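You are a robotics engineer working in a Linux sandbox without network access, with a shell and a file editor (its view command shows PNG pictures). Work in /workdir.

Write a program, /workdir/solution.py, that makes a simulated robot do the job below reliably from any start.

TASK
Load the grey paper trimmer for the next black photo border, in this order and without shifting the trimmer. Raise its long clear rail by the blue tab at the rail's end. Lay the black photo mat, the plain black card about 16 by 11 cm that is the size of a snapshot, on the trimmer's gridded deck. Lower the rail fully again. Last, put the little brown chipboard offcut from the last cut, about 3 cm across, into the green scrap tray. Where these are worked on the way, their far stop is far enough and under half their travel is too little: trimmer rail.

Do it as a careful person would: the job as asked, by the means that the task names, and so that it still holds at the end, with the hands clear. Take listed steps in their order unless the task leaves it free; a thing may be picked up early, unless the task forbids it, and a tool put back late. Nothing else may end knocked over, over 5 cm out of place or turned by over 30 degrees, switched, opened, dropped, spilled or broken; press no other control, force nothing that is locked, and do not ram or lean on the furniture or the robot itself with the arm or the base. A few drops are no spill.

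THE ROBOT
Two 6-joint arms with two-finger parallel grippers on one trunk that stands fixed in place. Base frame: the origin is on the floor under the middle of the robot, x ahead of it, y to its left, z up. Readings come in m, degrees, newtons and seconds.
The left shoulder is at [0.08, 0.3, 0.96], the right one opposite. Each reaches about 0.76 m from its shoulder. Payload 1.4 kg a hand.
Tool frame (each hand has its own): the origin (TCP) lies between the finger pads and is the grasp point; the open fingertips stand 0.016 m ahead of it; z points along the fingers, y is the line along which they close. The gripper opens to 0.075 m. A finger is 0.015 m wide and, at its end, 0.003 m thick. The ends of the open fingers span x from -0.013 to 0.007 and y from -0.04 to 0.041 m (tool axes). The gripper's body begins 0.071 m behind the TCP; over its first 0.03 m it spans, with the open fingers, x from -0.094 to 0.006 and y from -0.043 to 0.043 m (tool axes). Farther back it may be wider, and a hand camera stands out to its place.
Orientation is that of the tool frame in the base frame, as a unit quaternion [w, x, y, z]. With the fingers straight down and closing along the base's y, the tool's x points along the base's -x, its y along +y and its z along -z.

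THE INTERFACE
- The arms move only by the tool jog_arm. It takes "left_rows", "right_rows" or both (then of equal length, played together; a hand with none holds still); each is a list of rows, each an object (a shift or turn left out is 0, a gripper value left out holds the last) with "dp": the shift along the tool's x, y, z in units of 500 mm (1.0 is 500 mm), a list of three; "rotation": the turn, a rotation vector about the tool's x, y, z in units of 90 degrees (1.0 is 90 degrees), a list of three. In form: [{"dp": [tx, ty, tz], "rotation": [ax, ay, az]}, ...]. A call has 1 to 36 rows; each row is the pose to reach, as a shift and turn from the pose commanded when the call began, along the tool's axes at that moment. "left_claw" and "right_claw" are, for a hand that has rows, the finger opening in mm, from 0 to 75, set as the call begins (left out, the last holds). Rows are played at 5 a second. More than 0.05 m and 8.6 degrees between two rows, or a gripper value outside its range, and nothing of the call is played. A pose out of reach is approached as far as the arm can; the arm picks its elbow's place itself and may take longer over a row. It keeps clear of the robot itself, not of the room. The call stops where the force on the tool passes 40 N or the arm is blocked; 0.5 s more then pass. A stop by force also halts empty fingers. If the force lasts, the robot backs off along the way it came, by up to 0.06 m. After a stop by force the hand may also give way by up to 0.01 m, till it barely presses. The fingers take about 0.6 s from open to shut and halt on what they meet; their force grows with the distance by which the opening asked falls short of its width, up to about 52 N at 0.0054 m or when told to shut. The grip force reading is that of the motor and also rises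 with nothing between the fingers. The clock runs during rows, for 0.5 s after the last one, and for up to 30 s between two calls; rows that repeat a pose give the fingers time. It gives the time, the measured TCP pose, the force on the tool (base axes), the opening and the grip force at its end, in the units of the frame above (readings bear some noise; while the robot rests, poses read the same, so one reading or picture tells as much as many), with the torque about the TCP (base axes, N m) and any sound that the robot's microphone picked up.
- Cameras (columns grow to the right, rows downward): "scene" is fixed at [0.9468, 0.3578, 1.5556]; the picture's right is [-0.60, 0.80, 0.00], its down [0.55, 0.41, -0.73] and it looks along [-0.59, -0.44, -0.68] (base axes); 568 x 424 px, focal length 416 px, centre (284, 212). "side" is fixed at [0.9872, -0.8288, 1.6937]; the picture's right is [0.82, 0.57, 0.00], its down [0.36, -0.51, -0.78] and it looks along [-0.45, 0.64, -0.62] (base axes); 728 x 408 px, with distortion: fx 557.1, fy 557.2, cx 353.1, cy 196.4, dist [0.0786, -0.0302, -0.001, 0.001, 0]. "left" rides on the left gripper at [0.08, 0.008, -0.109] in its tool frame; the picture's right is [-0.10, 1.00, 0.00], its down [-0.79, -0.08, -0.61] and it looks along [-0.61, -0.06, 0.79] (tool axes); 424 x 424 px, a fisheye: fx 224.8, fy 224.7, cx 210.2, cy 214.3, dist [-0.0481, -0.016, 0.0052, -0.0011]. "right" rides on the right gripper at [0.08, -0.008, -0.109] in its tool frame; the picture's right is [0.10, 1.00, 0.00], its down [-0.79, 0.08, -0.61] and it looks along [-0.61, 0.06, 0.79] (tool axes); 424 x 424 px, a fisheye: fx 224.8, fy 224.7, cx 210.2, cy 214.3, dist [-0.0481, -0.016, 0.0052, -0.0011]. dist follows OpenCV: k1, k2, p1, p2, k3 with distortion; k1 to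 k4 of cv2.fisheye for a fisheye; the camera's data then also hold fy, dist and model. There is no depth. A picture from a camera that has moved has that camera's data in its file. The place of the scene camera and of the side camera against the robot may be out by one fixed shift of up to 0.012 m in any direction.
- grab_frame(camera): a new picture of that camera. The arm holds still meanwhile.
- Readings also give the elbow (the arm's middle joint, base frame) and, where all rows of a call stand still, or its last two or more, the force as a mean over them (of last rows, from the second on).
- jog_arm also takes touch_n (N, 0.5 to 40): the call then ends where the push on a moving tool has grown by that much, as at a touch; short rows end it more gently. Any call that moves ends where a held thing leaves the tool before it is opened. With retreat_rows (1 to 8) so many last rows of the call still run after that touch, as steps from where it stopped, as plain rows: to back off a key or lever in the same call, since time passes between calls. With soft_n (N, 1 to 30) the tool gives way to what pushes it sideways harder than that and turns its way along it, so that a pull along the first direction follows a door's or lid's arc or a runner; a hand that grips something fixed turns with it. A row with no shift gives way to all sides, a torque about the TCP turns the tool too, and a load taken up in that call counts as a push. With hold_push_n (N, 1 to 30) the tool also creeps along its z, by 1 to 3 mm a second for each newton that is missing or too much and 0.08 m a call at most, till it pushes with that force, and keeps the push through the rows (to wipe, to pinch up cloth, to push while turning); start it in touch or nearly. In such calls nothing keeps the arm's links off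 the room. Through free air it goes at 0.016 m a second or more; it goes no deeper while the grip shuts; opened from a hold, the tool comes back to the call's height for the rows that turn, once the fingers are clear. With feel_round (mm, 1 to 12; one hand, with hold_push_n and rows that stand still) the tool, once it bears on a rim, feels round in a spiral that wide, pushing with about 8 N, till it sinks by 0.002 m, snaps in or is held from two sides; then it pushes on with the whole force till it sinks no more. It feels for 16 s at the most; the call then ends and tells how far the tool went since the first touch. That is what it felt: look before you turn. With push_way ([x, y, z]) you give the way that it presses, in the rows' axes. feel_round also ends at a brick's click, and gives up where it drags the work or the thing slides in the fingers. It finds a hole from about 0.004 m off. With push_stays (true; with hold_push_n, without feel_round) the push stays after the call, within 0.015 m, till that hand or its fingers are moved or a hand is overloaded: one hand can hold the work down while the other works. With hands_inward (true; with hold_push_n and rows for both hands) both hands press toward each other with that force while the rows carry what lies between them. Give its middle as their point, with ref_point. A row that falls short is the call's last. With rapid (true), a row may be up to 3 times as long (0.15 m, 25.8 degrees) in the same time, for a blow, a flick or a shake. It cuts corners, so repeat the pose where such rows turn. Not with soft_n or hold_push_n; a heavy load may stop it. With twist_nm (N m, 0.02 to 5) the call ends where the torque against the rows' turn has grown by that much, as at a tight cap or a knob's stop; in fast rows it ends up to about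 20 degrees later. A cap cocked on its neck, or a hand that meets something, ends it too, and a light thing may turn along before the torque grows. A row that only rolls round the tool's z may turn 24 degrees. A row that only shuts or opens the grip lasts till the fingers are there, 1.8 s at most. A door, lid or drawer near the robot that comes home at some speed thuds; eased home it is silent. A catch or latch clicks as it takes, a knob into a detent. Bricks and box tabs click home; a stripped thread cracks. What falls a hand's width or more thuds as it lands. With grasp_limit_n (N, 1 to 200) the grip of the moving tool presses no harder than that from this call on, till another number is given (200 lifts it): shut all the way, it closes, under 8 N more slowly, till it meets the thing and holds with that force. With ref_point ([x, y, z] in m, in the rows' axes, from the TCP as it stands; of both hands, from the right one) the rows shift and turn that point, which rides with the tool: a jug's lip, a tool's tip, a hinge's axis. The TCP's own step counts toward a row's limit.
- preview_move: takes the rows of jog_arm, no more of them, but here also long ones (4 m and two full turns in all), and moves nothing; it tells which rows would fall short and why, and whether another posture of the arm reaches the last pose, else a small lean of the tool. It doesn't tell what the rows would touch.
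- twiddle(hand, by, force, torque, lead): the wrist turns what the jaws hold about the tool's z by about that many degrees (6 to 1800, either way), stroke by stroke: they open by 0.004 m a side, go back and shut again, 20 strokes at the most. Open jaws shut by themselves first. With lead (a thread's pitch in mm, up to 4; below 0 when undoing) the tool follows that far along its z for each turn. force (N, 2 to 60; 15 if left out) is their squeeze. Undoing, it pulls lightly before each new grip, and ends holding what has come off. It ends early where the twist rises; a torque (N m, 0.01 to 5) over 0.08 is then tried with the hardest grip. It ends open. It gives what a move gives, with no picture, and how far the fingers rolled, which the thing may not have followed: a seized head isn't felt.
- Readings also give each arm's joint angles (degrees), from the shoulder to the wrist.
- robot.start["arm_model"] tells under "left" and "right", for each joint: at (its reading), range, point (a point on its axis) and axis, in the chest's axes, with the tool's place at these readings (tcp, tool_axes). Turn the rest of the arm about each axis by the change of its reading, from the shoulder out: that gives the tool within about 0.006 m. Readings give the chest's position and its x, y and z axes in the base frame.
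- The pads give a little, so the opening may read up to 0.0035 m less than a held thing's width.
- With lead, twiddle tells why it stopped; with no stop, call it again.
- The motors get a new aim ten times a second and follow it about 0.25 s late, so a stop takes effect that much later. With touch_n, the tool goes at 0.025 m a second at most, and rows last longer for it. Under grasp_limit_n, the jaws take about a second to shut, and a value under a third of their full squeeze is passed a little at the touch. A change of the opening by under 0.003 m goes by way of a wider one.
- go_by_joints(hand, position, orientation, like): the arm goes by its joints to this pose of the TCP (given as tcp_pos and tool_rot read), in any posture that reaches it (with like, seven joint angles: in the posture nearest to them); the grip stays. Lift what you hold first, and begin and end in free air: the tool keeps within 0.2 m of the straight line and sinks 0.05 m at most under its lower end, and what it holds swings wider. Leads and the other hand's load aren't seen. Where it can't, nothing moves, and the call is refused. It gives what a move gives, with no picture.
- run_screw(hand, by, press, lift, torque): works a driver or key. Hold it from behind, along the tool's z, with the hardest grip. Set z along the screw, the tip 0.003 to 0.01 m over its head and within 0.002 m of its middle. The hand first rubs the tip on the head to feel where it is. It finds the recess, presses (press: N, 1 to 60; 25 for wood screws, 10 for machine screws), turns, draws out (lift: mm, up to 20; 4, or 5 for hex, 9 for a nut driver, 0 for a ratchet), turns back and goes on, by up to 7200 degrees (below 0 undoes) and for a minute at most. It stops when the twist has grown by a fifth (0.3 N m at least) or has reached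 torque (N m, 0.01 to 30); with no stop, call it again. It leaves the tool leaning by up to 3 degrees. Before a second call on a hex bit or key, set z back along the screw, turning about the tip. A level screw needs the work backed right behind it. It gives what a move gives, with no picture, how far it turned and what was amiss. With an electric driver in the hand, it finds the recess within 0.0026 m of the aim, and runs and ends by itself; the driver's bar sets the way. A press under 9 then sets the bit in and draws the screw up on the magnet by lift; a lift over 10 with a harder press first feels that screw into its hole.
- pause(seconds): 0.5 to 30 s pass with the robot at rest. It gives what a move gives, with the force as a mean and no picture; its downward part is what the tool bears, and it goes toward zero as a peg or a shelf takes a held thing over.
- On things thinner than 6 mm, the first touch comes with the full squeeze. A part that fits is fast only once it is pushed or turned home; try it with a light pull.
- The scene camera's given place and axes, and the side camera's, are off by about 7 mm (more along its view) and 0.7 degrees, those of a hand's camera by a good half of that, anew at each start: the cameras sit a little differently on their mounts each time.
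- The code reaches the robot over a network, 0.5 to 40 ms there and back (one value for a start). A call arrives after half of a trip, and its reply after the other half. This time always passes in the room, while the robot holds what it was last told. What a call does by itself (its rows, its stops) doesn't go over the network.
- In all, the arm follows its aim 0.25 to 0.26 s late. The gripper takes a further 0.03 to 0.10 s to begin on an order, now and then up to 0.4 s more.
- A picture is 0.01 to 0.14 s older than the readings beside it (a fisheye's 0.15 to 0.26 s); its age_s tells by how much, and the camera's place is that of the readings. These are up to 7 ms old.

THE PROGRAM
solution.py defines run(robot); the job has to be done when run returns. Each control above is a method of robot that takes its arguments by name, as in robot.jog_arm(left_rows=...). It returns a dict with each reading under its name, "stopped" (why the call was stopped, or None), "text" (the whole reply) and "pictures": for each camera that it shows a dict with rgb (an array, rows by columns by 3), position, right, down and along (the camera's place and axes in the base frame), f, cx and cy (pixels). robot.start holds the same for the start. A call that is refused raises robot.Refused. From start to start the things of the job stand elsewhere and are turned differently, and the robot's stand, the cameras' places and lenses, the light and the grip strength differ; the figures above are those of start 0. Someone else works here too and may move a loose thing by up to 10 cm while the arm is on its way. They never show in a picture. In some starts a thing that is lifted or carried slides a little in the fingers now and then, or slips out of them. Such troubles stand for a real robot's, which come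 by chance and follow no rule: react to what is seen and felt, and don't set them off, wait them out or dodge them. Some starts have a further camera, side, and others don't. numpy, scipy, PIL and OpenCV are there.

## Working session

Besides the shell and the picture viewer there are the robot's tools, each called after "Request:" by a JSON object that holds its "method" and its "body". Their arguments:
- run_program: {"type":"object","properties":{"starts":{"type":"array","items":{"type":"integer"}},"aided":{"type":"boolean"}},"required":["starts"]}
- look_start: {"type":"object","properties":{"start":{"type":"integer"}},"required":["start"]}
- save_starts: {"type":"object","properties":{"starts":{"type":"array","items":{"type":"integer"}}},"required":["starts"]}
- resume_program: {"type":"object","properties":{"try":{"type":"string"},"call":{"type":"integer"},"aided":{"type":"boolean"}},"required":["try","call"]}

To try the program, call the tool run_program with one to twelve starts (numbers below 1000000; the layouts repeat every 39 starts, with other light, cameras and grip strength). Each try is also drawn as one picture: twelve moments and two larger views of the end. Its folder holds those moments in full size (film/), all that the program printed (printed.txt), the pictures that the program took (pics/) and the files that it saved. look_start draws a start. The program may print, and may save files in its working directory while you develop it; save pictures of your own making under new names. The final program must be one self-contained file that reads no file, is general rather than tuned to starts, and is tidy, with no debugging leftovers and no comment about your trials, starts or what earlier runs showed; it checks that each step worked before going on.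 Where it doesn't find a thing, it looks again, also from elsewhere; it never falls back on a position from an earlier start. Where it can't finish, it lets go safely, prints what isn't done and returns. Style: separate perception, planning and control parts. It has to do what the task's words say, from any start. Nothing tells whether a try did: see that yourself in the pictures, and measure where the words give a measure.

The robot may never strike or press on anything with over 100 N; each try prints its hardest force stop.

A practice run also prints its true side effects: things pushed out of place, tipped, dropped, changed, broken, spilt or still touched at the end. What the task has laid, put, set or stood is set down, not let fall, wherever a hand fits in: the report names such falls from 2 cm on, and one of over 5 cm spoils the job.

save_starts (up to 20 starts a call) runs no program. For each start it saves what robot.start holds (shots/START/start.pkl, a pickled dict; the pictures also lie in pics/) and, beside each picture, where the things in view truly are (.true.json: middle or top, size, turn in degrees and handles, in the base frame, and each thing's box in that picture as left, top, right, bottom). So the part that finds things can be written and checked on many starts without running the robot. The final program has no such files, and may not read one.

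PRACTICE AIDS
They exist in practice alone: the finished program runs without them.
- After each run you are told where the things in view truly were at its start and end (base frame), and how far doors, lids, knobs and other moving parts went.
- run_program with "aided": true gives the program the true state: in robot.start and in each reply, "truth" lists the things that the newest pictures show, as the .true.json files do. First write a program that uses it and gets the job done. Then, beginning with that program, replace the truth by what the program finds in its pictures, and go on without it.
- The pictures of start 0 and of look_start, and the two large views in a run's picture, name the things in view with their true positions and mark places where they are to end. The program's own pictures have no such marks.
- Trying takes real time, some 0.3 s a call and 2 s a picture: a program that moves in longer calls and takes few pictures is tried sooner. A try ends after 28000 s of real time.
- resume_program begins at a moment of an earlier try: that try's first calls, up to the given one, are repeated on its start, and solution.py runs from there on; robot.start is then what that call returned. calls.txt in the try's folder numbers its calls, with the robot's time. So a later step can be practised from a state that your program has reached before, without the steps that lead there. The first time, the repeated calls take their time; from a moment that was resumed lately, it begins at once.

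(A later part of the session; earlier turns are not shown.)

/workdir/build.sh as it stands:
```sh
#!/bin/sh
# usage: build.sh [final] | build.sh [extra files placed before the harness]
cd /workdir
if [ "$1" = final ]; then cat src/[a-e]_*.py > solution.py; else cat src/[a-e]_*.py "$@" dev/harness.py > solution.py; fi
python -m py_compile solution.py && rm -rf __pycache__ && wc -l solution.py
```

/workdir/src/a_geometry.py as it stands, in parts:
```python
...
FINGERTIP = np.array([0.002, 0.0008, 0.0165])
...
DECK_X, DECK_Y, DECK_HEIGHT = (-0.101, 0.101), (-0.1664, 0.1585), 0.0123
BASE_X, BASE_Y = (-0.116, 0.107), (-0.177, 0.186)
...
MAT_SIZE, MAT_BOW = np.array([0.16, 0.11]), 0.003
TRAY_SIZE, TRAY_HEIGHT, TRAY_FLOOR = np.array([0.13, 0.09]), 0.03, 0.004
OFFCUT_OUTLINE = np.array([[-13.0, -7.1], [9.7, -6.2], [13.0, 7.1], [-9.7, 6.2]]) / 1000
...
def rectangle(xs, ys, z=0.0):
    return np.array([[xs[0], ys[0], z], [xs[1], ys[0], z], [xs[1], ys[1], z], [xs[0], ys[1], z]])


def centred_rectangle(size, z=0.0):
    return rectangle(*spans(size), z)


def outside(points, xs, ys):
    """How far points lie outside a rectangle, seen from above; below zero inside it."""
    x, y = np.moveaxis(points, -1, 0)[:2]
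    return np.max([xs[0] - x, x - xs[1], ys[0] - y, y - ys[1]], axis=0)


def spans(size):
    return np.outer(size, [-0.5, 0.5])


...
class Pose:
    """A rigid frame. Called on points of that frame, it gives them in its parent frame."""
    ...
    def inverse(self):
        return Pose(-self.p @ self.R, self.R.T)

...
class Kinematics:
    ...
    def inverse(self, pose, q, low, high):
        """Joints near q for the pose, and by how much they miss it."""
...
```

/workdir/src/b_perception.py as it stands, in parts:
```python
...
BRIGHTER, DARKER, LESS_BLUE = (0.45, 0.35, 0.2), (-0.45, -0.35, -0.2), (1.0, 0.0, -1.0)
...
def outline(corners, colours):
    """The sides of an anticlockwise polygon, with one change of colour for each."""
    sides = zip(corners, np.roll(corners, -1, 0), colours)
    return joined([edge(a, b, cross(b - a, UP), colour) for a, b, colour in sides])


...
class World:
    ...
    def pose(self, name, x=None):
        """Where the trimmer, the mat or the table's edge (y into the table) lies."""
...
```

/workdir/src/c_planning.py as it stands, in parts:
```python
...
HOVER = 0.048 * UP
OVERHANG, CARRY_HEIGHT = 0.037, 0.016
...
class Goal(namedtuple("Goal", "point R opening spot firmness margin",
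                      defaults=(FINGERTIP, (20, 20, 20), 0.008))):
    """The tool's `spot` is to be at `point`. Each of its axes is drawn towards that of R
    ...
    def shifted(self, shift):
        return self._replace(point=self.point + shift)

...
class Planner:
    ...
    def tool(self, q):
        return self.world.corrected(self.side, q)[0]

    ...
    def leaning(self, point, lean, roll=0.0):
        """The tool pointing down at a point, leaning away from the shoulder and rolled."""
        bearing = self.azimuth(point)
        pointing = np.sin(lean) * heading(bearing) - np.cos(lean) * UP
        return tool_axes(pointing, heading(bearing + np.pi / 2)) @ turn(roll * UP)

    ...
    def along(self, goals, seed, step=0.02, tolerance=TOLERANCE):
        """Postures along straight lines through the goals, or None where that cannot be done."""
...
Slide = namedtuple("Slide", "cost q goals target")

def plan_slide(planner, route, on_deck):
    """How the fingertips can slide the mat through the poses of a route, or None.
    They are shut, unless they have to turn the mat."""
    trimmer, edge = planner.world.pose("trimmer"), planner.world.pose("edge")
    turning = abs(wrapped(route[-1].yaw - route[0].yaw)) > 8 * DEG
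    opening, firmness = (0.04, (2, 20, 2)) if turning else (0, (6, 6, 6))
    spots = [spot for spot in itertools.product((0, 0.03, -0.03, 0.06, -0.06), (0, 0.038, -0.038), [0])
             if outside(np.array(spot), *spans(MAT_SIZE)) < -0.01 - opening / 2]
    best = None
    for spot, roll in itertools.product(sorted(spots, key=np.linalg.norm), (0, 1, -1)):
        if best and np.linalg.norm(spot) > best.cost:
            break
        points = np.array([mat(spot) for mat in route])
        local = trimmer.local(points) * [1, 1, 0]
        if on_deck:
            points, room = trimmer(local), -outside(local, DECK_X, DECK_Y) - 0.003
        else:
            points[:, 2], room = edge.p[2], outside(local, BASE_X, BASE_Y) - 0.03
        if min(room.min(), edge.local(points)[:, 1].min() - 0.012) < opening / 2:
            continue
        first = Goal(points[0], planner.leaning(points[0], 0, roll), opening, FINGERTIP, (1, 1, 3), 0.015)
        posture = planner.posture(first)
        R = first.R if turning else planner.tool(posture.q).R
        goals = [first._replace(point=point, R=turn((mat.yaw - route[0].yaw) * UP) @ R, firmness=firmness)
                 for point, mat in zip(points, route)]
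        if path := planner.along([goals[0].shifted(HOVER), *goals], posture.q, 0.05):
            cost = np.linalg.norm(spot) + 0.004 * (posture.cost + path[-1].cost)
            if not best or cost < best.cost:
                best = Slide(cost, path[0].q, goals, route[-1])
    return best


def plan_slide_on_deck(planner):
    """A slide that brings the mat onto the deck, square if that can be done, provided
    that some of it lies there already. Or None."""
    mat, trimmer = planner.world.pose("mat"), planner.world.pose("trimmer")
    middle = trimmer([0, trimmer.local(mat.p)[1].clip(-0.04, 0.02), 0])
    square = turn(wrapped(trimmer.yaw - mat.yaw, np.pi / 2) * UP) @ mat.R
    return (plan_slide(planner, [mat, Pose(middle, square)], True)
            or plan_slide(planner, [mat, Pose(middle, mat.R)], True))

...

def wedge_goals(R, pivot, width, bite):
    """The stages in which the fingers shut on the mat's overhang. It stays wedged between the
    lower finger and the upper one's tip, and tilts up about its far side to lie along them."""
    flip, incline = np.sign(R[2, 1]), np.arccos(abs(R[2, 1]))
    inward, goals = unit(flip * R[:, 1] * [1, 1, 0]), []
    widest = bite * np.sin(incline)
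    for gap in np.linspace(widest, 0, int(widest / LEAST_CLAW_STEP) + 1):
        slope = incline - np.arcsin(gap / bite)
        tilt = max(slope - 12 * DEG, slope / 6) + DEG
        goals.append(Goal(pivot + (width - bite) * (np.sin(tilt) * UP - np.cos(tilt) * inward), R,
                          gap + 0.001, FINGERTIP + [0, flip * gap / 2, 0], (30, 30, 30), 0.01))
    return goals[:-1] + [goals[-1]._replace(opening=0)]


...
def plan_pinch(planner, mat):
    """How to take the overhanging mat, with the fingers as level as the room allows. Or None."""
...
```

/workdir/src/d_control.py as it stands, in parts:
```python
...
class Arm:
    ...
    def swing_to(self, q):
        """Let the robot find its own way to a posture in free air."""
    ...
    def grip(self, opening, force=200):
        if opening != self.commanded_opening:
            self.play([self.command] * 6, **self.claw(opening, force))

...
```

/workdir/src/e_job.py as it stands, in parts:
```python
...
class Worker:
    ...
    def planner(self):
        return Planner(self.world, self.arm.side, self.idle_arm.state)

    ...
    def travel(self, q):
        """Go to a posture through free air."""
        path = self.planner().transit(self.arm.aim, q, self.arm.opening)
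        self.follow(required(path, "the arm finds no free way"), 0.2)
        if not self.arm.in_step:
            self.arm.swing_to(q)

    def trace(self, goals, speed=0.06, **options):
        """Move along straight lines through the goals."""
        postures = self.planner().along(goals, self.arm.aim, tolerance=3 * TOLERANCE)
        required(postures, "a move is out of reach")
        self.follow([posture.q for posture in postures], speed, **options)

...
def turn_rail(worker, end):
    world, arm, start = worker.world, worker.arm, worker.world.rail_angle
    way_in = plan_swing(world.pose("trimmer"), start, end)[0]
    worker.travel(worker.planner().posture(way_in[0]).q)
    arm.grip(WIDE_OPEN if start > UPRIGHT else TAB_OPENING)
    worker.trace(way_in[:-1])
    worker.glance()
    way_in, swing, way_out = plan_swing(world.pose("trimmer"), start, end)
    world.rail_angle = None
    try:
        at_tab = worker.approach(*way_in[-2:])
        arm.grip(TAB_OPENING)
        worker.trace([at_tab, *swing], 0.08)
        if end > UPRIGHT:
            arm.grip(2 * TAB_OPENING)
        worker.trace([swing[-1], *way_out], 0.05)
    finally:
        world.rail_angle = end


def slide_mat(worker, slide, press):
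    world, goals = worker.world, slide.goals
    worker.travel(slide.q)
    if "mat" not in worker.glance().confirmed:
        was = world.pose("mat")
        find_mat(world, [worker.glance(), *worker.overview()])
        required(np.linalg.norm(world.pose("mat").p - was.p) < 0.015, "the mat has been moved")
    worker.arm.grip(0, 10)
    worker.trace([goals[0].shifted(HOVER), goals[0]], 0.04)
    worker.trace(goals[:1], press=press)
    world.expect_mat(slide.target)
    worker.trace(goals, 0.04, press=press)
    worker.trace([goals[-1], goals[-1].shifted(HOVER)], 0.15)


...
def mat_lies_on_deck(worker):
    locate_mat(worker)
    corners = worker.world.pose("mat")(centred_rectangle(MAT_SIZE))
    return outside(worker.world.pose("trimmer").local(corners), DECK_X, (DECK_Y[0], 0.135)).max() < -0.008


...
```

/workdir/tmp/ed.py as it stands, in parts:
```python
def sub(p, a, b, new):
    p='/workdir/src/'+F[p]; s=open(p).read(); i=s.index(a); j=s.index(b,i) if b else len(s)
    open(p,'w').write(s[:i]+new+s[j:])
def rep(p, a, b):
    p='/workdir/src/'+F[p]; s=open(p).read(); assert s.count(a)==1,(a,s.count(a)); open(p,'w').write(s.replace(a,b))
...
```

```bash
cd /workdir && cat src/d_control.py && cat dev/harness.py && cat tmp/lg.sh tmp/mkresume.py && cut -c1-260 runs/030_start1/log.txt | head -40
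```

```text
# ======================================================================================
# Control
# ======================================================================================

class Arm:
    """Drives one arm along paths in joint space, making up for the joints' friction."""

    STIFFNESS = np.array([80, 80, 80, 10, 10, 10])
    FRICTION = np.array([0.28, 0.35, 0.25, 0.03, 0.045, 0.05])
    SIGNS_OF_SHORTFALL = ("commanded pose is now", "out of reach")

    def __init__(self, robot, side, kinematics):
        self.robot, self.side, self.kinematics = robot, side, kinematics
        self.note(robot.start)
        self.aim = self.command = self.q
        self.commanded_pose, self.commanded_opening = read_pose(robot.start, side), WIDE_OPEN
        self.in_step = True  # whether the robot's own command is known exactly

    def note(self, reading):
        q = np.radians(reading[self.side + "_joint angles"])[Kinematics.MOVING]
        tool, _, jacobian = self.kinematics.chain(q)
        J, miss = jacobian[:3], reading[self.side + "_tcp_pos"] - tool.p
        self.q = q + J.T @ np.linalg.solve(J @ J.T + 0.02 * np.eye(3), miss)
        self.opening = reading[self.side + "_grip_width"]

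    @property
    def state(self):
        return ArmState(self.side, self.q, np.tanh((self.q - self.command) / 0.002), self.opening)

    def friction_lag(self, q):
        """How far each joint trails its command while it moves."""
        load = np.abs(self.kinematics.weight_torques(*self.kinematics.chain(q)))
        return (self.FRICTION + 0.065 * load) / self.STIFFNESS

    def swing_to(self, q):
        """Let the robot find its own way to a posture in free air."""
        pose = self.kinematics.forward(q)
        x, y, z, w = Rotation.from_matrix(pose.R).as_quat().tolist()
        reply = self.robot.go_by_joints(hand=self.side, position=pose.p.tolist(),
                                        orientation=[w, x, y, z],
                                        like=np.degrees(np.insert(q, 2, 0)).tolist())
        self.aim, self.in_step = q, True
        return self.conclude(reply, q)

    def conclude(self, reply, command):
        """Take in the reply to a move. Tells whether the move ran to its end."""
        self.note(reply)
        if reply["stopped"] or any(sign in reply["text"] for sign in self.SIGNS_OF_SHORTFALL):
            self.aim = self.command = self.q
            self.commanded_pose, self.in_step = read_pose(reply, self.side), False
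            return False
        self.command, self.commanded_pose = command, self.kinematics.forward(command)
        return True

    def play(self, commands, **options):
        for first in range(0, len(commands), 36):
            batch, origin = commands[first:first + 36], self.commanded_pose.inverse()
            steps = [origin @ self.kinematics.forward(q) for q in batch]
            rows = [{"dp": (step.p / 0.5).tolist(),
                     "rotation": (turn_vector(step.R) / (np.pi / 2)).tolist()} for step in steps]
            if not self.conclude(self.robot.jog_arm(**{self.side + "_rows": rows}, **options), batch[-1]):
                return False
        return True

    @property
    def holding(self):
        return self.commanded_opening == 0 and self.opening > 0.0006

    def claw(self, opening, force=200):
        """The options of a move that also sets the fingers."""
        self.commanded_opening = opening
        return {self.side + "_claw": float(1000 * min(opening, WIDE_OPEN)), "grasp_limit_n": force}

    def grip(self, opening, force=200):
        if opening != self.commanded_opening:
            self.play([self.command] * 6, **self.claw(opening, force))

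    def rest(self):
        self.note(self.robot.pause(seconds=1.0))

    def timed(self, waypoints, speed):
        """The path from the present aim as one posture a row, easing in and out."""
        knots = np.array([self.aim, *waypoints])
        fine = np.vstack([np.linspace(a, b, 8) for a, b in zip(knots, knots[1:])])
        poses = [self.kinematics.forward(q) for q in fine]
        twists = np.array([a.twist_to(b) for a, b in zip(poses, poses[1:])])
        turns = np.abs(np.diff(fine, axis=0))
        # The straighter the elbow, the more the hand sways when it turns.
        sway = 0.2 * turns[:, 2] / np.sin(fine[1:, 2].clip(20 * DEG, 90 * DEG)) ** 2
        rows = np.max([np.maximum(np.linalg.norm(twists[:, :3], axis=1), sway) / (0.2 * speed),
                       np.linalg.norm(twists[:, 3:], axis=1) / min(1.2 * speed, 5 * DEG),
                       turns.max(1) / (6 * DEG)], axis=0)
        clock = np.r_[0, np.cumsum(rows + 1e-9)]
        pace = np.r_[0.5, np.ones(int(clock[-1])), 0.5, 0.2]
        times = np.cumsum(pace) / pace.sum() * clock[-1]
        return np.column_stack([np.interp(times, clock, column) for column in fine.T])

    def follow(self, waypoints, speed=0.13, press=0.0, **options):
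        """Go through the postures, the fingertips pressing down with `press` newtons."""
        lead, commands = self.command - self.aim, []
        for q in self.timed(waypoints, speed):
            lag = self.friction_lag(q)
            lead = (lead.clip(-lag, lag) + 12 * (q - self.aim)).clip(-lag, lag)
            commands.append(q + lead - press * self.kinematics.chain(q)[2][2] / self.STIFFNESS)
            self.aim = q
        return self.play(commands + commands[-1:], **options)


# ---------------------------------------------------------------- dev harness
import pickle as _pk, time as _time, traceback as _tb, sys as _sys, copy as _copy
np.set_printoptions(suppress=True, linewidth=200, precision=1)
_LOG = open("log.txt", "w"); _S = dict(n=0, t=0, truth={}, views=[], worker=None)
def log(*a): print(f"[{_S['n']:3d} {_S['t']:5.0f}]", *a, file=_LOG, flush=True)
def _where():
    f = _sys._getframe(2); names = []
    while f and f.f_code.co_name != "run": names.append(f.f_code.co_name); f = f.f_back
    return ">".join(n for n in names[::-1] if n not in ("play", "go", "_w", "<listcomp>", "follow", "accomplish", "<lambda>", "advance_mat", "mat_lies_on_deck", "offcut_lies_in_tray"))[-40:]
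class _Robot:
    def __init__(s, r): s.r = r; s.start = r.start; s.Refused = r.Refused
    def __getattr__(s, name):
        def _w(**kw):
            out = getattr(s.r, name)(**kw); _S['n'] += 1; _S['t'] = out.get('t', _S['t']); _S['last'] = out
            if name == "grab_frame": _S['pic'] = out['pictures'][kw['camera']]
            if name == "grab_frame" and out.get('truth'):
                for t in out['truth']:
                    if t['name'] in ("trimmer rail", "black photo mat", "chipboard offcut", "trimmer deck", "green scrap tray"):
                        d = {k: t[k] for k in ("centre", "top", "now", "yaw", "top_z", "tilt") if k in t and not (k == "centre" and "now" in t)}
                        if 'own_corners' in t:
                            c = np.array(t['own_corners']); d['yaw'] = round(float(np.degrees(np.arctan2(*(c[1]-c[0])[1::-1])))); d['cz'] = [round((z-0.76)*1000) for z in c[:, 2].tolist()]
                        if _S['truth'].get(t['name']) != d: _S['truth'][t['name']] = d; log("   TRUE", t['name'], d)
            return out
        return _w
_conclude = Arm.conclude
def _c(self, reply, command):
    aim = self.aim; ok = _conclude(self, reply, command); W = _S['worker'].world
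    e = (self.kinematics.forward(self.q)(FINGERTIP) - self.kinematics.forward(aim)(FINGERTIP)) * 1e3
    tip = W.tool(self.state)(FINGERTIP)
    if "trimmer" in W.slots: T = W.pose("trimmer"); T = Pose.flat(*T.p[:2], T.yaw, W.table_z); tip = T.local(tip); e = e @ T.R
    log(_where(), self.side[0], "tip", tip * 1e3, "miss", e, "F", reply[self.side + "_force"], "w", round(self.opening * 1e3, 1), reply[self.side + "_grip_force"], "" if ok else "STOP " + str(reply["stopped"]) + str(np.degrees(self.q)) + " ".join(l for l in reply["text"].split("\n") if not l.startswith(("left_", "right_", "t:", "chest", "truth")))[:600])
    return ok
Arm.conclude = _c
_absorb = World.absorb
def _a(self, view, names):
    b = view.on_hand and "trimmer" in self.slots and self.pose("trimmer").local(self.tool(view.arm)(FINGERTIP))
    r = _absorb(self, view, names)
    log("   absorb", view.name, "".join(n[0] for n in names), "->", "".join(n[0] for n in r), "" if b is False else (self.pose("trimmer").local(self.tool(view.arm)(FINGERTIP)) - b) * 1e3)
    return r
World.absorb = _a
_picture = Worker.picture
def _p(self, camera):
    v = _picture(self, camera); W = self.world
    _S['views'].append(dict(n=_S['n'], where=_where(), name=camera, pic=_S['pic'], arm=v.arm and tuple(v.arm), spheres=v.spheres, truth=dict(_S['truth']),
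        world={k: (("P", x.p, x.R) if isinstance(x, Pose) else _copy.deepcopy(x)) for k, x in vars(W).items() if k not in ("kinematics", "mounts")}))
    return v
Worker.picture = _p
_back = Worker.back_off
def _b(self): log("SETBACK", _sys.exc_info()[1]); _back(self)
Worker.back_off = _b
_init = Worker.__init__
def _i(self, robot): _init(self, robot); _S['worker'] = self
Worker.__init__ = _i
def _fmt(r):
    if isinstance(r, Pose):
        T = _S['worker'].world.pose("trimmer"); return f"P{T.local(r.p)[:2]*1e3} {(r.yaw-T.yaw)/DEG:.0f}"
    if isinstance(r, Goal): return f"G{-np.degrees(np.arcsin(r.R[2,2])):.0f}"
    if isinstance(r, (tuple, list)) and len(r) > 5: return _fmt(r[:1]) + f"..{len(r)}"
    if isinstance(r, (tuple, list)) and len(r) < 6: return "(" + ", ".join(map(_fmt, r)) + ")"
    if isinstance(r, (float, np.floating)): return f"{r:.3f}"
    return str(r)[:40].replace("\n", "")
def _spy(name):
    f = globals()[name]
    def _w(*a, **k):
        t0 = _time.process_time(); r = f(*a, **k); log("  ", name, "=>", _fmt(r), f"{_time.process_time()-t0:.1f}s"); return r
    globals()[name] = _w
for _n in [n for n in list(globals()) if n.startswith(("find_", "measure_", "plan_", "offcut_cand")) and n not in ("plan_swing", "plan_slide", "find_offcut")]: _spy(_n)
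_run = run
def run(robot):
    t0 = _time.process_time()
    try: _run(_Robot(robot))
    except Exception: log(_tb.format_exc()); print(_tb.format_exc()[-600:])
    log("END cpu", round(_time.process_time() - t0))
    _pk.dump(dict(start={k: v for k, v in robot.start.items()}, views=_S['views']), open("views.pkl", "wb"))
#!/bin/sh
# lg.sh RUNDIR from to
awk -v a=$2 -v b=$3 '{n=substr($0,2,3)+0; if ((n>=a && n<=b) || $0 !~ /^\[/) print}' /workdir/runs/$1/log.txt | sed -e 's/  */ /g' -e "s/'//g" -e 's/\[ /[/g' | cut -c1-${4:-150}
# mkresume.py RUN CALL body.py : builds solution.py that restores the world of the last view up to CALL
import sys,pickle,glob,base64,subprocess,zlib
run,call,body=sys.argv[1],int(sys.argv[2]),sys.argv[3]
D=pickle.load(open(sorted(glob.glob(f'/workdir/runs/{run}*'))[0]+'/views.pkl','rb'))
sys.path.insert(0,'/workdir/tmp'); from replay import *
v=[v for v in D['views'] if v['n']<=call and v['name']=='left'][-1]; W,_=restore(D['start'],v)
st={k:(("P",x.p,x.R) if isinstance(x,Pose) else x) for k,x in vars(W).items() if k not in("kinematics","mounts")}
s0={k:x for k,x in D['start'].items() if k not in('pictures','truth','text')}
blob=base64.b64encode(zlib.compress(pickle.dumps((st,s0,{k:(m.p,m.R) for k,m in W.mounts.items()})))).decode()
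open('/workdir/tmp/_res.py','w').write(f'''
import pickle as _p2, base64 as _b2, zlib as _z2
def resumed(robot):
    st,s0,m=_p2.loads(_z2.decompress(_b2.b64decode("{blob}")))
    def init(self,start):
        self.kinematics={{s:Kinematics(s0,s) for s in SIDES}}; self.mounts={{k:Pose(*x) for k,x in m.items()}}
        for k,x in st.items(): setattr(self,k,Pose(x[1],x[2]) if isinstance(x,tuple) and len(x)==3 and isinstance(x[0],str) else x)
    World.__init__=init
    robot.start.setdefault("pictures",{{}})
    w=Worker(robot); w.fixed_cameras={[n for n in D['start']['pictures'] if n not in('left','right')]}
    return w
'''+open(body).read())
subprocess.run(['/workdir/build.sh','tmp/_res.py'])
[  1   230] swing_to l tip [-50.1 -20.7 102.4] miss [-0.1 -0.5 -0.2] F [1.0, -0.9, -0.7] w 75.0 0.0 
[  1   230]    plan_slide_on_deck => (0.003, [ 0.6  1.1  0.8  1.1  1.6 -1.1], (G76, G76), P[ 0.  -9.5] 90) 1.0s
[  2   235] slide_mat>travel l tip [-1.2 -8.8 56.5] miss [-0.8 -0.9 -2.9] F [-0.5, 0.2, 0.4] w 75.0 0.0 
[  3   235]    TRUE trimmer rail {'now': 100.0}
[  3   235]    TRUE black photo mat {'centre': [0.525, 0.006, 0.773], 'top_z': 0.776, 'yaw': -95, 'cz': [12, 9, 11, 14]}
[  3   235]    TRUE trimmer deck {'top': [0.528, 0.011, 0.771], 'yaw': -45.0}
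[  3   235]    TRUE chipboard offcut {'centre': [0.324, 0.291, 0.761], 'yaw': -91.0, 'tilt': 0}
[  3   235]    TRUE green scrap tray {'centre': [0.536, 0.392, 0.775], 'yaw': -139.0, 'tilt': 0}
[  3   235]    absorb left tmef -> tf [ 0.  -0.1  0. ]
[  4   235]    absorb left tmef -> tf [ 0.  -0.1  0. ]
[  6   235]    absorb left m -> m [-0.  0.  0.]
[  6   235]    absorb scene m -> m 
[  6   235]    absorb side m -> m 
[  6   235]    find_mat => True 1.1s
[  7   243] slide_mat>grip l tip [-1.  -8.8 56.1] miss [-0.8 -0.8 -3.4] F [-0.9, 1.5, 1.2] w 0.0 0.0 
[  8   245] slide_mat>trace l tip [-0.9 -9.2 12.7] miss [-1.  -1.1  1.1] F [0.3, -0.4, 2.3] w 0.0 0.0 
[  9   247] slide_mat>trace l tip [-1.2 -8.8 12.6] miss [-1.3 -0.9  0.9] F [-1.7, 2.0, 4.0] w 0.0 0.1 
[ 10   248] slide_mat>trace l tip [-1.  -9.4 12.4] miss [-1.2 -1.2  0.8] F [-3.4, 2.5, 3.7] w 0.0 0.0 
[ 11   250] slide_mat>trace l tip [ 2.  -9.6 59. ] miss [ 1.4  0.6 -0.6] F [-4.2, 3.1, -1.4] w 0.0 0.1 
[ 12   254] show>locate_mat>look_at>travel l tip [-45.2 -20.5 108.3] miss [ 0.7 -0.2  3.4] F [2.7, -2.0, 1.1] w 0.0 0.0 
[ 13   256] show>locate_mat>look_at>grip l tip [-45.3 -20.3 108.3] miss [ 0.6 -0.1  3.4] F [2.1, -2.5, 0.5] w 74.8 0.1 
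[ 14   256]    absorb left tmef -> tf [ 0.1 -0.2 -0.1]
[ 14   256]    absorb left m -> m [ 0. -0.  0.]
[ 14   256]    find_mat => True 0.7s
[ 15   262] slide_mat>travel l tip [ 4.3 -5.4 58.3] miss [ 1.5  0.3 -1.4] F [-3.0, 0.5, 0.4] w 74.8 0.1 
[ 16   262]    absorb left tmef -> tmef [-0.1 -0.1 -0. ]
[ 17   269] slide_mat>grip l tip [ 4.1 -5.2 57.5] miss [ 1.5  0.6 -2.2] F [2.2, -0.8, 0.7] w 0.0 15.5 
[ 18   271] slide_mat>trace l tip [ 2.2 -2.5 13.7] miss [0.2 0.2 1.9] F [-0.7, 0.7, 2.6] w 0.0 15.4 
[ 19   272] slide_mat>trace l tip [ 2.6 -2.7 13.2] miss [ 0.5 -0.   1.5] F [-7.5, 4.3, 3.3] w 0.0 15.4 
[ 20   277] slide_mat>trace l tip [ 1.2 -2.5 13.4] miss [-0.9  0.2  1.7] F [-3.1, 2.5, 0.6] w 0.0 15.4 
[ 21   279] slide_mat>trace l tip [ 3.6 -4.2 60.8] miss [1.  1.2 1.2] F [5.5, -2.6, -0.1] w 0.0 15.6 
[ 22   281] show>locate_mat>look_at>travel l tip [-45.6 -14.2 104.1] miss [-0.4 -0.9 -0.4] F [2.0, -0.7, -1.0] w 0.0 15.9 
[ 23   283] show>locate_mat>look_at>grip l tip [-45.2 -15.4 106.7] miss [-0.3 -1.   2.1] F [3.6, -2.2, -0.3] w 75.0 0.1 
[ 24   283]    TRUE black photo mat {'centre': [0.522, 0.004, 0.773], 'top_z': 0.776, 'yaw': -94, 'cz': [12, 9, 11, 14]}
[ 24   283]    absorb left tmef -> tf [ 0.1 -0.  -0.1]
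[ 24   283]    absorb left m -> m [ 0. -0.  0.]
[ 24   283]    find_mat => True 0.7s
[ 25   289] slide_mat>travel l tip [ 1.8 -7.6 58. ] miss [ 1.4 -0.3 -1.6] F [-0.1, 0.8, 1.1] w 75.0 0.0 
[ 26   289]    absorb left tmef -> tmef [ 0.2 -0.2 -0.1]
[ 27   295] slide_mat>grip l tip [ 1.4 -7.8 56.3] miss [ 0.9 -0.4 -3.1] F [2.1, -1.7, 0.3] w 0.0 0.0 
```

```bash
cd /workdir && tail -n 25 tmp/_res.py | cut -c1-200; head -5 runs/030_start1/calls.txt | cut -c1-200; ls runs; cat tmp/ed.py
```

```text
import pickle as _p2, base64 as _b2, zlib as _z2
def resumed(robot):
    st,s0,m=_p2.loads(_z2.decompress(_b2.b64decode("eJzsvXk00Pv3PorSIEkqhCQklcqccZMpQ+YhyTzP8zyFzEMZC02mkEIkZdpmUZGhokJKJzSoSKVB93x/n++r77p3XXetu+6653dW2X+c/jjnvNaq92P3vJ797NcTtjzjPgUlxX9VSDpvIqV/eiKj
    def init(self,start):
        self.kinematics={s:Kinematics(s0,s) for s in SIDES}; self.mounts={k:Pose(*x) for k,x in m.items()}
        for k,x in st.items(): setattr(self,k,Pose(x[1],x[2]) if isinstance(x,tuple) and len(x)==3 and isinstance(x[0],str) else x)
    World.__init__=init
    robot.start.setdefault("pictures",{})
    w=Worker(robot); w.fixed_cameras=['scene', 'side']
    return w
def run(robot):
    w=resumed(robot); W=w.world; arm=w.arm; arm.swing_to(arm.q)
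    def show(): locate_mat(w); print(_S['truth']['black photo mat'],_S['truth']['trimmer deck'],_S['n'])
    slide_mat(w,plan_slide_on_deck(w.planner()),1.5); show()
    for d in (45,-30,-45):
        m=W.pose("mat"); s=plan_slide(w.planner(),[m,Pose(m.p,turn(d*DEG*UP)@m.R)],True); print(d,s and s.cost)
        if s: slide_mat(w,s,1.5); show()
1 0.1 s grab_frame
2 0.2 s grab_frame
3 1.6 s go_by_joints
4 2.9 s go_by_joints
5 2.9 s grab_frame
003_start13
004_start0
005_start0
006_start11
006_start13
006_start2
007_start13
008_start13
008_start2
009_start2
010_start13
010_start2
011_start2
012_start2
013_start0
013_start15
013_start23
013_start6
014_start15
015_start6
016_start15
016_start21
016_start6
016_start8
017_start0
018_start15
018_start21
018_start6
018_start8
019_start1
019_start11
019_start15
019_start8
020_start0
020_start1
020_start15
020_start8
021_start8
022_start8
023_start8
024_start0
025_start0
026_start1
027_start1
028_start1
029_start1
030_start1
def sub(p, a, b, new):
    p='/workdir/src/'+F[p]; s=open(p).read(); i=s.index(a); j=s.index(b,i) if b else len(s)
    open(p,'w').write(s[:i]+new+s[j:])
def rep(p, a, b):
    p='/workdir/src/'+F[p]; s=open(p).read(); assert s.count(a)==1,(a,s.count(a)); open(p,'w').write(s.replace(a,b))
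F=dict(a='a_geometry.py',b='b_perception.py',c='c_planning.py',d='d_control.py',e='e_job.py')
```

```bash
cd /workdir && cat src/a_geometry.py
```

```text
"""Load the paper trimmer: raise its rail, lay the photo mat on the deck, lower the
rail, and put the chipboard offcut into the scrap tray.

The left arm does the work and the right one is parked out of its way.

Geometry    poses, the shapes of the robot and of the things, the arm's kinematics
Perception  finds the things, and fits them and the arm's own errors to the pictures
Planning    chooses postures and paths that are in reach and keep clear
Control     moves the soft arm accurately
Job         the steps of the task, each with its check
"""
import contextlib
import copy
import itertools
from collections import namedtuple

import cv2
import numpy as np
from scipy.optimize import least_squares
from scipy.spatial.transform import Rotation

# ======================================================================================
# Geometry (metres and radians)
# ======================================================================================

DEG = np.pi / 180
UP = np.array([0.0, 0.0, 1.0])
SIDES = ("left", "right")

# The robot. FINGERTIP lies midway between the fingers' ends, in the tool frame.
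FINGERTIP = np.array([0.002, 0.0008, 0.0165])
WIDE_OPEN, LEAST_CLAW_STEP = 0.075, 0.004
PARKED = np.radians([-50, -10, 85, 70, 90, 0])
BEAM_LOW, BEAM_HIGH = np.array([-0.08, -0.435, 0.79]), np.array([0.162, 0.435, 0.865])

# The trimmer's frame: origin on the middle of the deck, y along the rail to its hinge.
DECK_X, DECK_Y, DECK_HEIGHT = (-0.101, 0.101), (-0.1664, 0.1585), 0.0123
BASE_X, BASE_Y = (-0.116, 0.107), (-0.177, 0.186)
LABEL_X, LABEL_Y = (-0.0653, 0.0057), (-0.1625, -0.1522)
INCH_LINES_Y = -0.147 + 0.0254 * np.arange(12)
TAB_X, TAB_Y, TAB_Z = (0.0473, 0.0757), (-0.1946, -0.1712), (0.002, 0.0077)
RAIL_X = (0.025, 0.095)
HINGE = np.array([0.0, 0.179, 0.0056])
RAIL_TRAVEL = 100 * DEG

# The loose things.
MAT_SIZE, MAT_BOW = np.array([0.16, 0.11]), 0.003
TRAY_SIZE, TRAY_HEIGHT, TRAY_FLOOR = np.array([0.13, 0.09]), 0.03, 0.004
OFFCUT_OUTLINE = np.array([[-13.0, -7.1], [9.7, -6.2], [13.0, 7.1], [-9.7, 6.2]]) / 1000
OFFCUT_GRIPS = ((92 * DEG, 0.0135), (-14 * DEG, 0.022))
OFFCUT_SIZE, OFFCUT_THICKNESS = np.array([0.023, 0.0135]), 0.0015


class Setback(Exception):
    """A move or a search did not succeed."""


def unit(vector):
    vector = np.asarray(vector, float)
    return vector / np.linalg.norm(vector, axis=-1, keepdims=True).clip(1e-12)


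def cross(a, b):
    first, second = [1, 2, 0], [2, 0, 1]
    return a[..., first] * b[..., second] - a[..., second] * b[..., first]


def turn(rotation_vector):
    return cv2.Rodrigues(np.asarray(rotation_vector, float))[0]


def turn_vector(matrix):
    return Rotation.from_matrix(matrix).as_rotvec()


def heading(angle):
    return np.array([np.cos(angle), np.sin(angle), 0.0])


def tool_axes(pointing, closing):
    """The tool's orientation with z along `pointing` and y as near `closing` as can be."""
    z = unit(pointing)
    y = unit(closing - z * (closing @ z))
    return np.column_stack([cross(y, z), y, z])


def rectangle(xs, ys, z=0.0):
    return np.array([[xs[0], ys[0], z], [xs[1], ys[0], z], [xs[1], ys[1], z], [xs[0], ys[1], z]])


def centred_rectangle(size, z=0.0):
    return rectangle(*spans(size), z)


def outside(points, xs, ys):
    """How far points lie outside a rectangle, seen from above; below zero inside it."""
    x, y = np.moveaxis(points, -1, 0)[:2]
    return np.max([xs[0] - x, x - xs[1], ys[0] - y, y - ys[1]], axis=0)


def spans(size):
    return np.outer(size, [-0.5, 0.5])


def wrapped(angle, period=2 * np.pi):
    return (angle + period / 2) % period - period / 2


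class Pose:
    """A rigid frame. Called on points of that frame, it gives them in its parent frame."""

    def __init__(self, p, R=np.eye(3)):
        self.p, self.R = np.array(p, float), np.array(R, float)

    def __call__(self, points):
        return np.asarray(points, float) @ self.R.T + self.p

    def __matmul__(self, other):
        return Pose(self(other.p), self.R @ other.R)

    def local(self, points):
        return (np.asarray(points, float) - self.p) @ self.R

    def inverse(self):
        return Pose(-self.p @ self.R, self.R.T)

    def shifted(self, shift):
        return Pose(self.p + shift, self.R)

    def nudged(self, twist):
        return Pose(self.p + twist[:3], turn(twist[3:]) @ self.R)

    def twist_to(self, other):
        return np.r_[other.p - self.p, turn_vector(other.R @ self.R.T)]

    @property
    def yaw(self):
        return np.arctan2(self.R[1, 0], self.R[0, 0])

    @staticmethod
    def flat(x, y, yaw, z=0.0):
        return Pose([x, y, z], turn(yaw * UP))


def read_pose(reading, side):
    w, x, y, z = reading[side + "_tool_rot"]
    return Pose(reading[side + "_tcp_pos"], Rotation.from_quat([x, y, z, w]).as_matrix())


def rail_pose(trimmer, angle):
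    """The frame that rides with the rail; with the rail shut it is the trimmer's own."""
    swing = turn([-angle, 0, 0])
    return trimmer @ Pose(HINGE - swing @ HINGE, swing)


class Kinematics:
    """One arm as its readings have it."""

    MOVING = [0, 1, 3, 4, 5, 6]
    CARRIED_MASSES = np.triu(np.ones((6, 5)), -1) * [1.2, 0.9, 0.45, 0.4, 0.5]

    def __init__(self, start, side):
        model, chest = start["arm_model"][side], np.array(start["chest position"])
        self.home = np.radians(model["at"])[self.MOVING]
        self.low, self.high = np.radians(model["range"])[self.MOVING].T
        self.points = np.array(model["point"])[self.MOVING] + chest
        self.axes = unit(np.array(model["axis"])[self.MOVING])
        self.tool = Pose(np.array(model["tcp"]) + chest, read_pose(start, side).R)

    def chain(self, q):
        """The tool's pose, a point on each joint's axis, and the Jacobian at the TCP."""
        link, points, axes = Pose(np.zeros(3)), np.empty((6, 3)), np.empty((6, 3))
        for i, (point, axis) in enumerate(zip(self.points, self.axes)):
            points[i], axes[i] = link(point), link.R @ axis
            R = turn(axis * (q[i] - self.home[i]))
            link = link @ Pose(point - R @ point, R)
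        tool = link @ self.tool
        return tool, points, np.vstack([cross(axes, tool.p - points).T, axes.T])

    def weight_torques(self, tool, points, jacobian):
        centres = np.array([(points[1] + points[2]) / 2, (points[2] + points[3]) / 2,
                            points[4], points[5], tool([-0.043, 0, -0.1])])
        levers = self.CARRIED_MASSES @ centres - self.CARRIED_MASSES.sum(1)[:, None] * points
        return 9.8 * (levers[:, 0] * jacobian[4] - levers[:, 1] * jacobian[3])

    def forward(self, q):
        return self.chain(q)[0]

    def inverse(self, pose, q, low, high):
        """Joints near q for the pose, and by how much they miss it."""
        weights = np.array([1, 1, 1, 0.2, 0.2, 0.2])
        for _ in range(40):
            tool, _, jacobian = self.chain(q)
            miss, J = weights * tool.twist_to(pose), weights[:, None] * jacobian
            if np.linalg.norm(miss) < 2e-5:
                break
            step = J.T @ np.linalg.solve(J @ J.T + 5e-5 * np.eye(6), miss)
            q = np.clip(q + step * min(1, 0.4 / np.abs(step).max()), low, high)
        return q, np.linalg.norm(miss)
```

```bash
cd /workdir/tmp && python - <<'E'
from ed import *
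rep('e','worker.arm.grip(0, 10)\n    worker.trace([goals[0].shifted','worker.arm.grip(goals[0].opening, 10)\n    worker.trace([goals[0].shifted')
E
cd /workdir; awk '$2>=226 && $2<=236' runs/030_start1/calls.txt; echo; awk '$2>=226 && $2<=232' runs/029_start1/calls.txt; ./build.sh tmp/_res.py
```

```text
89 226.7 s jog_arm
90 228.8 s jog_arm
91 228.8 s grab_frame
92 229.6 s go_by_joints
93 234.6 s jog_arm
94 234.6 s grab_frame
95 235.1 s grab_frame
96 235.5 s grab_frame
97 235.6 s grab_frame

105 229.4 s jog_arm
106 229.4 s grab_frame
1878 solution.py
```

Request:
{"method": "resume_program", "body": {"try": "030_start1", "call": 91, "aided": true}}

```text
start 1: the program ran to its end; ended at 330 s after 44 calls; force stops 0; side effects: none; picture: runs/031_start1/film.png
truly, at the start (base frame, m): trimmer rail middle [0.56, -0.037, 0.774], turned to -0.0 degrees (shut 0.0, open 100.0); black photo mat middle [0.382, 0.198, 0.762], its own corners [[0.287, 0.219, 0.76], [0.396, 0.102, 0.76], [0.477, 0.177, 0.76], [0.368, 0.294, 0.76]], 100% lying open; trimmer deck top [0.528, 0.009, 0.771], turned -45.0 degrees; chipboard offcut middle [0.324, 0.291, 0.761], turned -91.0 degrees; green scrap tray middle [0.536, 0.392, 0.775], turned -139.0 degrees; beach snapshot middle [0.247, 0.361, 0.762], its own corners [[0.157, 0.372, 0.76], [0.271, 0.272, 0.76], [0.338, 0.349, 0.76], [0.224, 0.449, 0.761]], 100% lying open; hills snapshot middle [0.392, 0.463, 0.762], its own corners [[0.304, 0.485, 0.76], [0.405, 0.373, 0.76], [0.481, 0.441, 0.76], [0.38, 0.554, 0.76]], 100% lying open; swing-out ruler middle [0.461, 0.098, 0.768], turned to 0.0 degrees (shut 0.0, open 90.0); rubber brayer middle [0.353, 0.601, 0.772], turned -42.0 degrees; fern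 card middle [0.685, 0.331, 0.763], its own corners [[0.635, 0.291, 0.76], [0.708, 0.272, 0.763], [0.735, 0.37, 0.762], [0.662, 0.39, 0.76]], 100% lying open; journal card middle [0.477, 0.598, 0.761], its own corners [[0.415, 0.585, 0.76], [0.471, 0.534, 0.76], [0.54, 0.61, 0.76], [0.483, 0.661, 0.76]], 100% lying open; width stop middle [0.654, 0.117, 0.779], slid to 0.0 (shut 0.0, open 0.09); paper trimmer middle [0.528, 0.015, 0.77], turned -45.0 degrees; narrow black mat middle [0.562, 0.583, 0.761], its own corners [[0.48, 0.516, 0.76], [0.501, 0.497, 0.76], [0.644, 0.65, 0.76], [0.623, 0.67, 0.76]], 100% lying open; rubber roller middle [0.403, 0.658, 0.776], turned to -0.1 degrees (shut 0.0, open 360.0); black feather die-cut middle [0.758, 0.334, 0.763], turned -25.0 degrees
truly, at the end (base frame, m): trimmer rail middle [0.712, 0.115, 0.97], turned to 100.0 degrees (shut 0.0, open 100.0); black photo mat middle [0.542, 0.01, 0.774], its own corners [[0.476, 0.081, 0.772], [0.499, -0.077, 0.769], [0.608, -0.061, 0.772], [0.585, 0.097, 0.774]], 100% lying open; trimmer deck top [0.528, 0.011, 0.771], turned -45.0 degrees; chipboard offcut middle [0.324, 0.291, 0.761], turned -91.0 degrees; green scrap tray middle [0.536, 0.392, 0.775], turned -139.0 degrees; paper trimmer middle [0.528, 0.016, 0.77], turned -45.0 degrees; swing-out ruler middle [0.46, 0.1, 0.768], turned to 0.8 degrees (shut 0.0, open 90.0); width stop middle [0.655, 0.117, 0.779], slid to 0.0 (shut 0.0, open 0.09); fern card middle [0.685, 0.331, 0.763], its own corners [[0.635, 0.291, 0.76], [0.708, 0.272, 0.763], [0.735, 0.37, 0.762], [0.662, 0.39, 0.76]], 100% lying open; beach snapshot middle [0.247, 0.361, 0.762], its own corners [[0.157, 0.372, 0.76], [0.271, 0.272, 0.76], [0.338,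 0.349, 0.76], [0.224, 0.449, 0.761]], 100% lying open; black feather die-cut middle [0.758, 0.334, 0.763], turned -25.0 degrees; orange wheel-print strip middle [0.863, 0.207, 0.766], its own corners [[0.762, 0.192, 0.765], [0.965, 0.199, 0.766], [0.964, 0.221, 0.766], [0.762, 0.214, 0.765]], 100% lying open
truly, parts that move: trimmer rail turns from 0 (shut) to 100 (open) degrees: -0 at the start, -0 to 100 on the way, 100 at the end; swing-out ruler turns from 0 (shut) to 90 (open) degrees: 0 at the start, 0 to 0.8 on the way, 0.8 at the end; width stop slides from 0 (shut) to 90 (open) mm: 0 at the start, 0 to 0 on the way, 0 at the end; rubber roller turns from 0 (shut) to 360 (open) degrees: -0.1 at the start, -0.1 to -0.1 on the way, -0.1 at the end
{'centre': [0.524, 0.006, 0.773], 'top_z': 0.776, 'yaw': -95, 'cz': [12, 9, 11, 14]} {'top': [0.528, 0.011, 0.771], 'yaw': -45.0} 14
45 0.0070142116992082445
{'centre': [0.522, 0.007, 0.773], 'top_z': 0.776, 'yaw': -64, 'cz': [11, 9, 12, 13]} {'top': [0.528, 0.011, 0.771], 'yaw': -45.0} 24
-30 0.0071995174268802775
{'centre': [0.531, 0.009, 0.774], 'top_z': 0.776, 'yaw': -68, 'cz': [11, 10, 12, 14]} {'top': [0.528, 0.011, 0.771], 'yaw': -45.0} 34
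-45 0.007975515258591078
{'centre': [0.542, 0.01, 0.774], 'top_z': 0.776, 'yaw': -82, 'cz': [12, 9, 12, 14]} {'top': [0.528, 0.011, 0.771], 'yaw': -45.0} 44
```

```bash
cd /workdir/tmp && python - <<'E'
from ed import *
sub('c','def plan_slide(planner, route, on_deck):','def wedge_goals','''def plan_slide(planner, route, on_deck):
    """How the shut fingers can slide the mat's middle through the points of a route, or None."""
    mat, trimmer, edge = (planner.world.pose(name) for name in ("mat", "trimmer", "edge"))
    spots = itertools.product((0, 0.03, -0.03, 0.06, -0.06), (0, 0.038, -0.038), [0])
    best = None
    for spot, roll in itertools.product(sorted(spots, key=np.linalg.norm), (0, 1, -1)):
        if best and np.linalg.norm(spot) > best.cost:
            break
        points = np.array(route) + mat.R @ spot
        local = trimmer.local(points) * [1, 1, 0]
        if on_deck:
            points, room = trimmer(local), -outside(local, DECK_X, DECK_Y) - 0.003
        else:
            points[:, 2], room = edge.p[2], outside(local, BASE_X, BASE_Y) - 0.03
        if room.min() < 0 or edge.local(points)[:, 1].min() < 0.012:
            continue
        first = Goal(points[0], planner.leaning(points[0], 0, roll), 0, FINGERTIP, (1, 1, 3), 0.015)
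        posture = planner.posture(first)
        R = planner.tool(posture.q).R
        goals = [first._replace(point=point, R=R, firmness=(6, 6, 6)) for point in points]
        if path := planner.along([goals[0].shifted(HOVER), *goals], posture.q, 0.05):
            cost = np.linalg.norm(spot) + 0.004 * (posture.cost + path[-1].cost)
            if not best or cost < best.cost:
                best = Slide(cost, path[0].q, goals, Pose(route[-1], mat.R))
    return best


def plan_slide_on_deck(planner):
    """A slide that brings all of the mat onto the deck if some of it lies there. Or None."""
    mat, trimmer = planner.world.pose("mat"), planner.world.pose("trimmer")
    middle = trimmer([0, trimmer.local(mat.p)[1].clip(-0.04, 0.02), 0])
    return plan_slide(planner, [mat.p, middle], on_deck=True)


def route_is_clear(world, route):
    """Whether the sliding mat keeps away from the other things, once it is under way."""
    others = [world.pose("trimmer")(outline(rectangle(BASE_X, BASE_Y), [DARKER] * 4).points)]
    if world.tray:
        others.append(world.tray(outline(centred_rectangle(TRAY_SIZE), [DARKER] * 4).points))
    if world.offcut:
        others.append(world.offcut(np.c_[OFFCUT_OUTLINE, np.zeros(4)]))
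    middles = np.vstack([np.linspace(start, end, 15) for start, end in zip(route, route[1:])])
    seen_from_mat = (np.vstack(others) - middles[:, None]) @ world.pose("mat").R
    gaps = outside(seen_from_mat, *spans(MAT_SIZE)).min(1)
    return gaps.min() > min(gaps[0] - 0.002, 0.006)


def plan_slide_to_edge(planner):
    """A slide past the other things to where the mat overhangs the table and can be pinched."""
    mat, trimmer, edge = (planner.world.pose(name) for name in ("mat", "trimmer", "edge"))
    (x, y, _), trimmer_x = edge.local(mat.p), edge.local(trimmer.p)[0]
    away = np.sign(x - trimmer_x)
    wide_x = x + away * 0.04
    end_y = overhang(edge, Pose(edge([x, 0, 0]), mat.R), x) - OVERHANG
    for end_x in trimmer_x + away * np.array([0.21, 0.23, 0.25, 0.28]):
        detours = ([], [(x, end_y)], [(end_x, y)], [(wide_x, y), (wide_x, end_y)])
        routes = [edge([(*point, 0) for point in [(x, y), *vias, (end_x, end_y)]])
                  for vias in detours]
        routes = [route for route in routes if route_is_clear(planner.world, route)]
        if routes and plan_pinch(planner, Pose(routes[0][-1], mat.R)):
            for route in routes:
                if slide := plan_slide(planner, route, on_deck=False):
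                    return slide
    return None


def overhang(edge, mat, along):
    """How far the mat stands out over the table's edge at a place along that edge."""
    depths = np.arange(0, 0.12, 0.0005)
    points = mat.local(edge([[along, -depth, 0] for depth in depths]))
    return depths[outside(points, *spans(MAT_SIZE)) < 0].max(initial=0)


''')
rep('e','worker.arm.grip(goals[0].opening, 10)','worker.arm.grip(0, 10)')
rep('e','''    corners = worker.world.pose("mat")(centred_rectangle(MAT_SIZE))
    return outside(worker.world.pose("trimmer").local(corners), DECK_X, (DECK_Y[0], 0.135)).max() < -0.008''','''    mat = worker.world.pose("trimmer").inverse() @ worker.world.pose("mat")
    return outside(mat(centred_rectangle(MAT_SIZE)), DECK_X, (DECK_Y[0], 0.125)).max() < 0.002''')
rep('e','worker.trace([at_tab, *swing], 0.08)','worker.trace([at_tab, *swing], 0.05)')
rep('e','''        if not self.arm.in_step:
            self.arm.swing_to(q)''','''        if not self.arm.in_step:
            with contextlib.suppress(self.robot.Refused):
                self.arm.swing_to(q)''')
E
cd /workdir; ./build.sh; cat tmp/t_all.py; cat tmp/simworld.py
```

```text
1851 solution.py
from simworld import *
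from multiprocessing import Pool
def one(s):
    W=true_world(s); W.rail_angle=RAIL_TRAVEL; P=lambda: Planner(W,'left',parked(W,'right')); o=f"{s}:"
    inc=lambda q: round(np.degrees(np.arccos(abs(P().gaps(q,0)[0].R[2,1]))))
    t0=time.time(); sl=plan_slide_to_edge(P())
    if sl:
        W.expect_mat(sl.target); p=plan_pinch(P(),W.pose('mat')); q=P().along([*p.way_in,*p.stages],p.q)
        c=q and plan_carry(P(),q[-1].q,p.held)
        o+=f" slide{len(sl.goals)} inc{np.degrees(np.arccos(abs(p.stages[0].R[2,1]))):.0f} path{bool(q)}"
        if c:
            a=[Posture(x,0,0) for x in c.path]; b=a and P().along(c.release[:3],a[-1].q); e=b and P().along(c.release[2:],b[-1].q)
            z=W.pose('trimmer').R.T@c.release[0].R[:,2]
            o+=f" carry flip{np.sign(p.stages[0].R[2,1]):.0f} held{p.held.p*1e3} maxinc{a and max(inc(x.q) for x in a[8:])} maxc{a and max(x.cost for x in a):.0f} top{a and max(P().gaps(x.q,0)[0](p.held.p)[2] for x in a)*1e3-760:.0f} low{a and min((P().gaps(x.q,0)[0]@p.held)(centred_rectangle(MAT_SIZE))[:,2].min() for x in a[8:])*1e3-760:.0f} dir{np.degrees(np.arctan2(z[1],z[0])):.0f} {[x and (inc(x[-1].q),round(x[-1].q[2]/DEG)) for x in (a,b,e)]}"
    else: o+=" NOSLIDE"
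    o+=f" {time.time()-t0:.0f}s"
    for a,b in((0,RAIL_TRAVEL),(RAIL_TRAVEL,0)):
        W.rail_angle=a; wi,sw,wo=plan_swing(W.pose('trimmer'),a,b); q=P().posture(wi[0]); W.rail_angle=None
        r=P().along(wi+sw+wo,q.q); o+=f" rail{q.feasible and r and round(np.degrees(min(x.q[2] for x in r)))}"
    W.rail_angle=0; k=W.offcut and plan_pick(P())
    if k:
        r=P().along([k.goal.shifted(HOVER),k.goal],k.q); d=plan_drop(P(),k.q)
        T=P().gaps(r[-1].q,0)[0]
        o+=f" open{k.goal.opening*1e3:.0f} lean{np.degrees(np.arccos(-T.R[2,2])):.0f} el{np.degrees(r[-1].q[2]):.0f}"+("" if d else " NODROP")
    else: o+=" NOPICK"
    return o
with Pool(2) as p: print("\n".join(p.map(one,[int(a) for a in sys.argv[1:]],1)))
import sys,time; sys.path[:0]=['/workdir/tmp']
from common import *
exec(''.join(open(f'/workdir/src/{n}.py').read() for n in('a_geometry','b_perception','c_planning')))
np.set_printoptions(suppress=True,linewidth=200,precision=0)
def true_world(s):
    st=start(s); t=truth(s); W=World(st); d=t['trimmer deck']
    W.declare('table',[0.76],[1e-3]); W.declare('trimmer',[*d['top'][:2],d['yaw']*DEG,0.0123,0.023],[1e-3]*5)
    tr=W.pose('trimmer'); W.declare('edge',[*tr([-0.237,-0.11,0])[:2],tr.yaw],[1e-3]*3)
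    m=t.get('black photo mat'); c=np.array(m['own_corners']) if m else None
    W.declare('mat',[*(m['centre'] if m else tr([-0.237,0.03,0]))[:2],np.arctan2(*(c[1]-c[0])[1::-1]) if m else tr.yaw],[1e-3]*3)
    y=t['green scrap tray']; W.tray=Pose.flat(*y['centre'][:2],y['yaw']*DEG,0.76)
    o=t.get('chipboard offcut'); W.offcut=o and Pose.flat(*o['centre'][:2],o['yaw']*DEG,0.76)
    return W
def parked(W,side):
    s=1 if side=='right' else -1
    return ArmState(side,PARKED,0,0.075)
```

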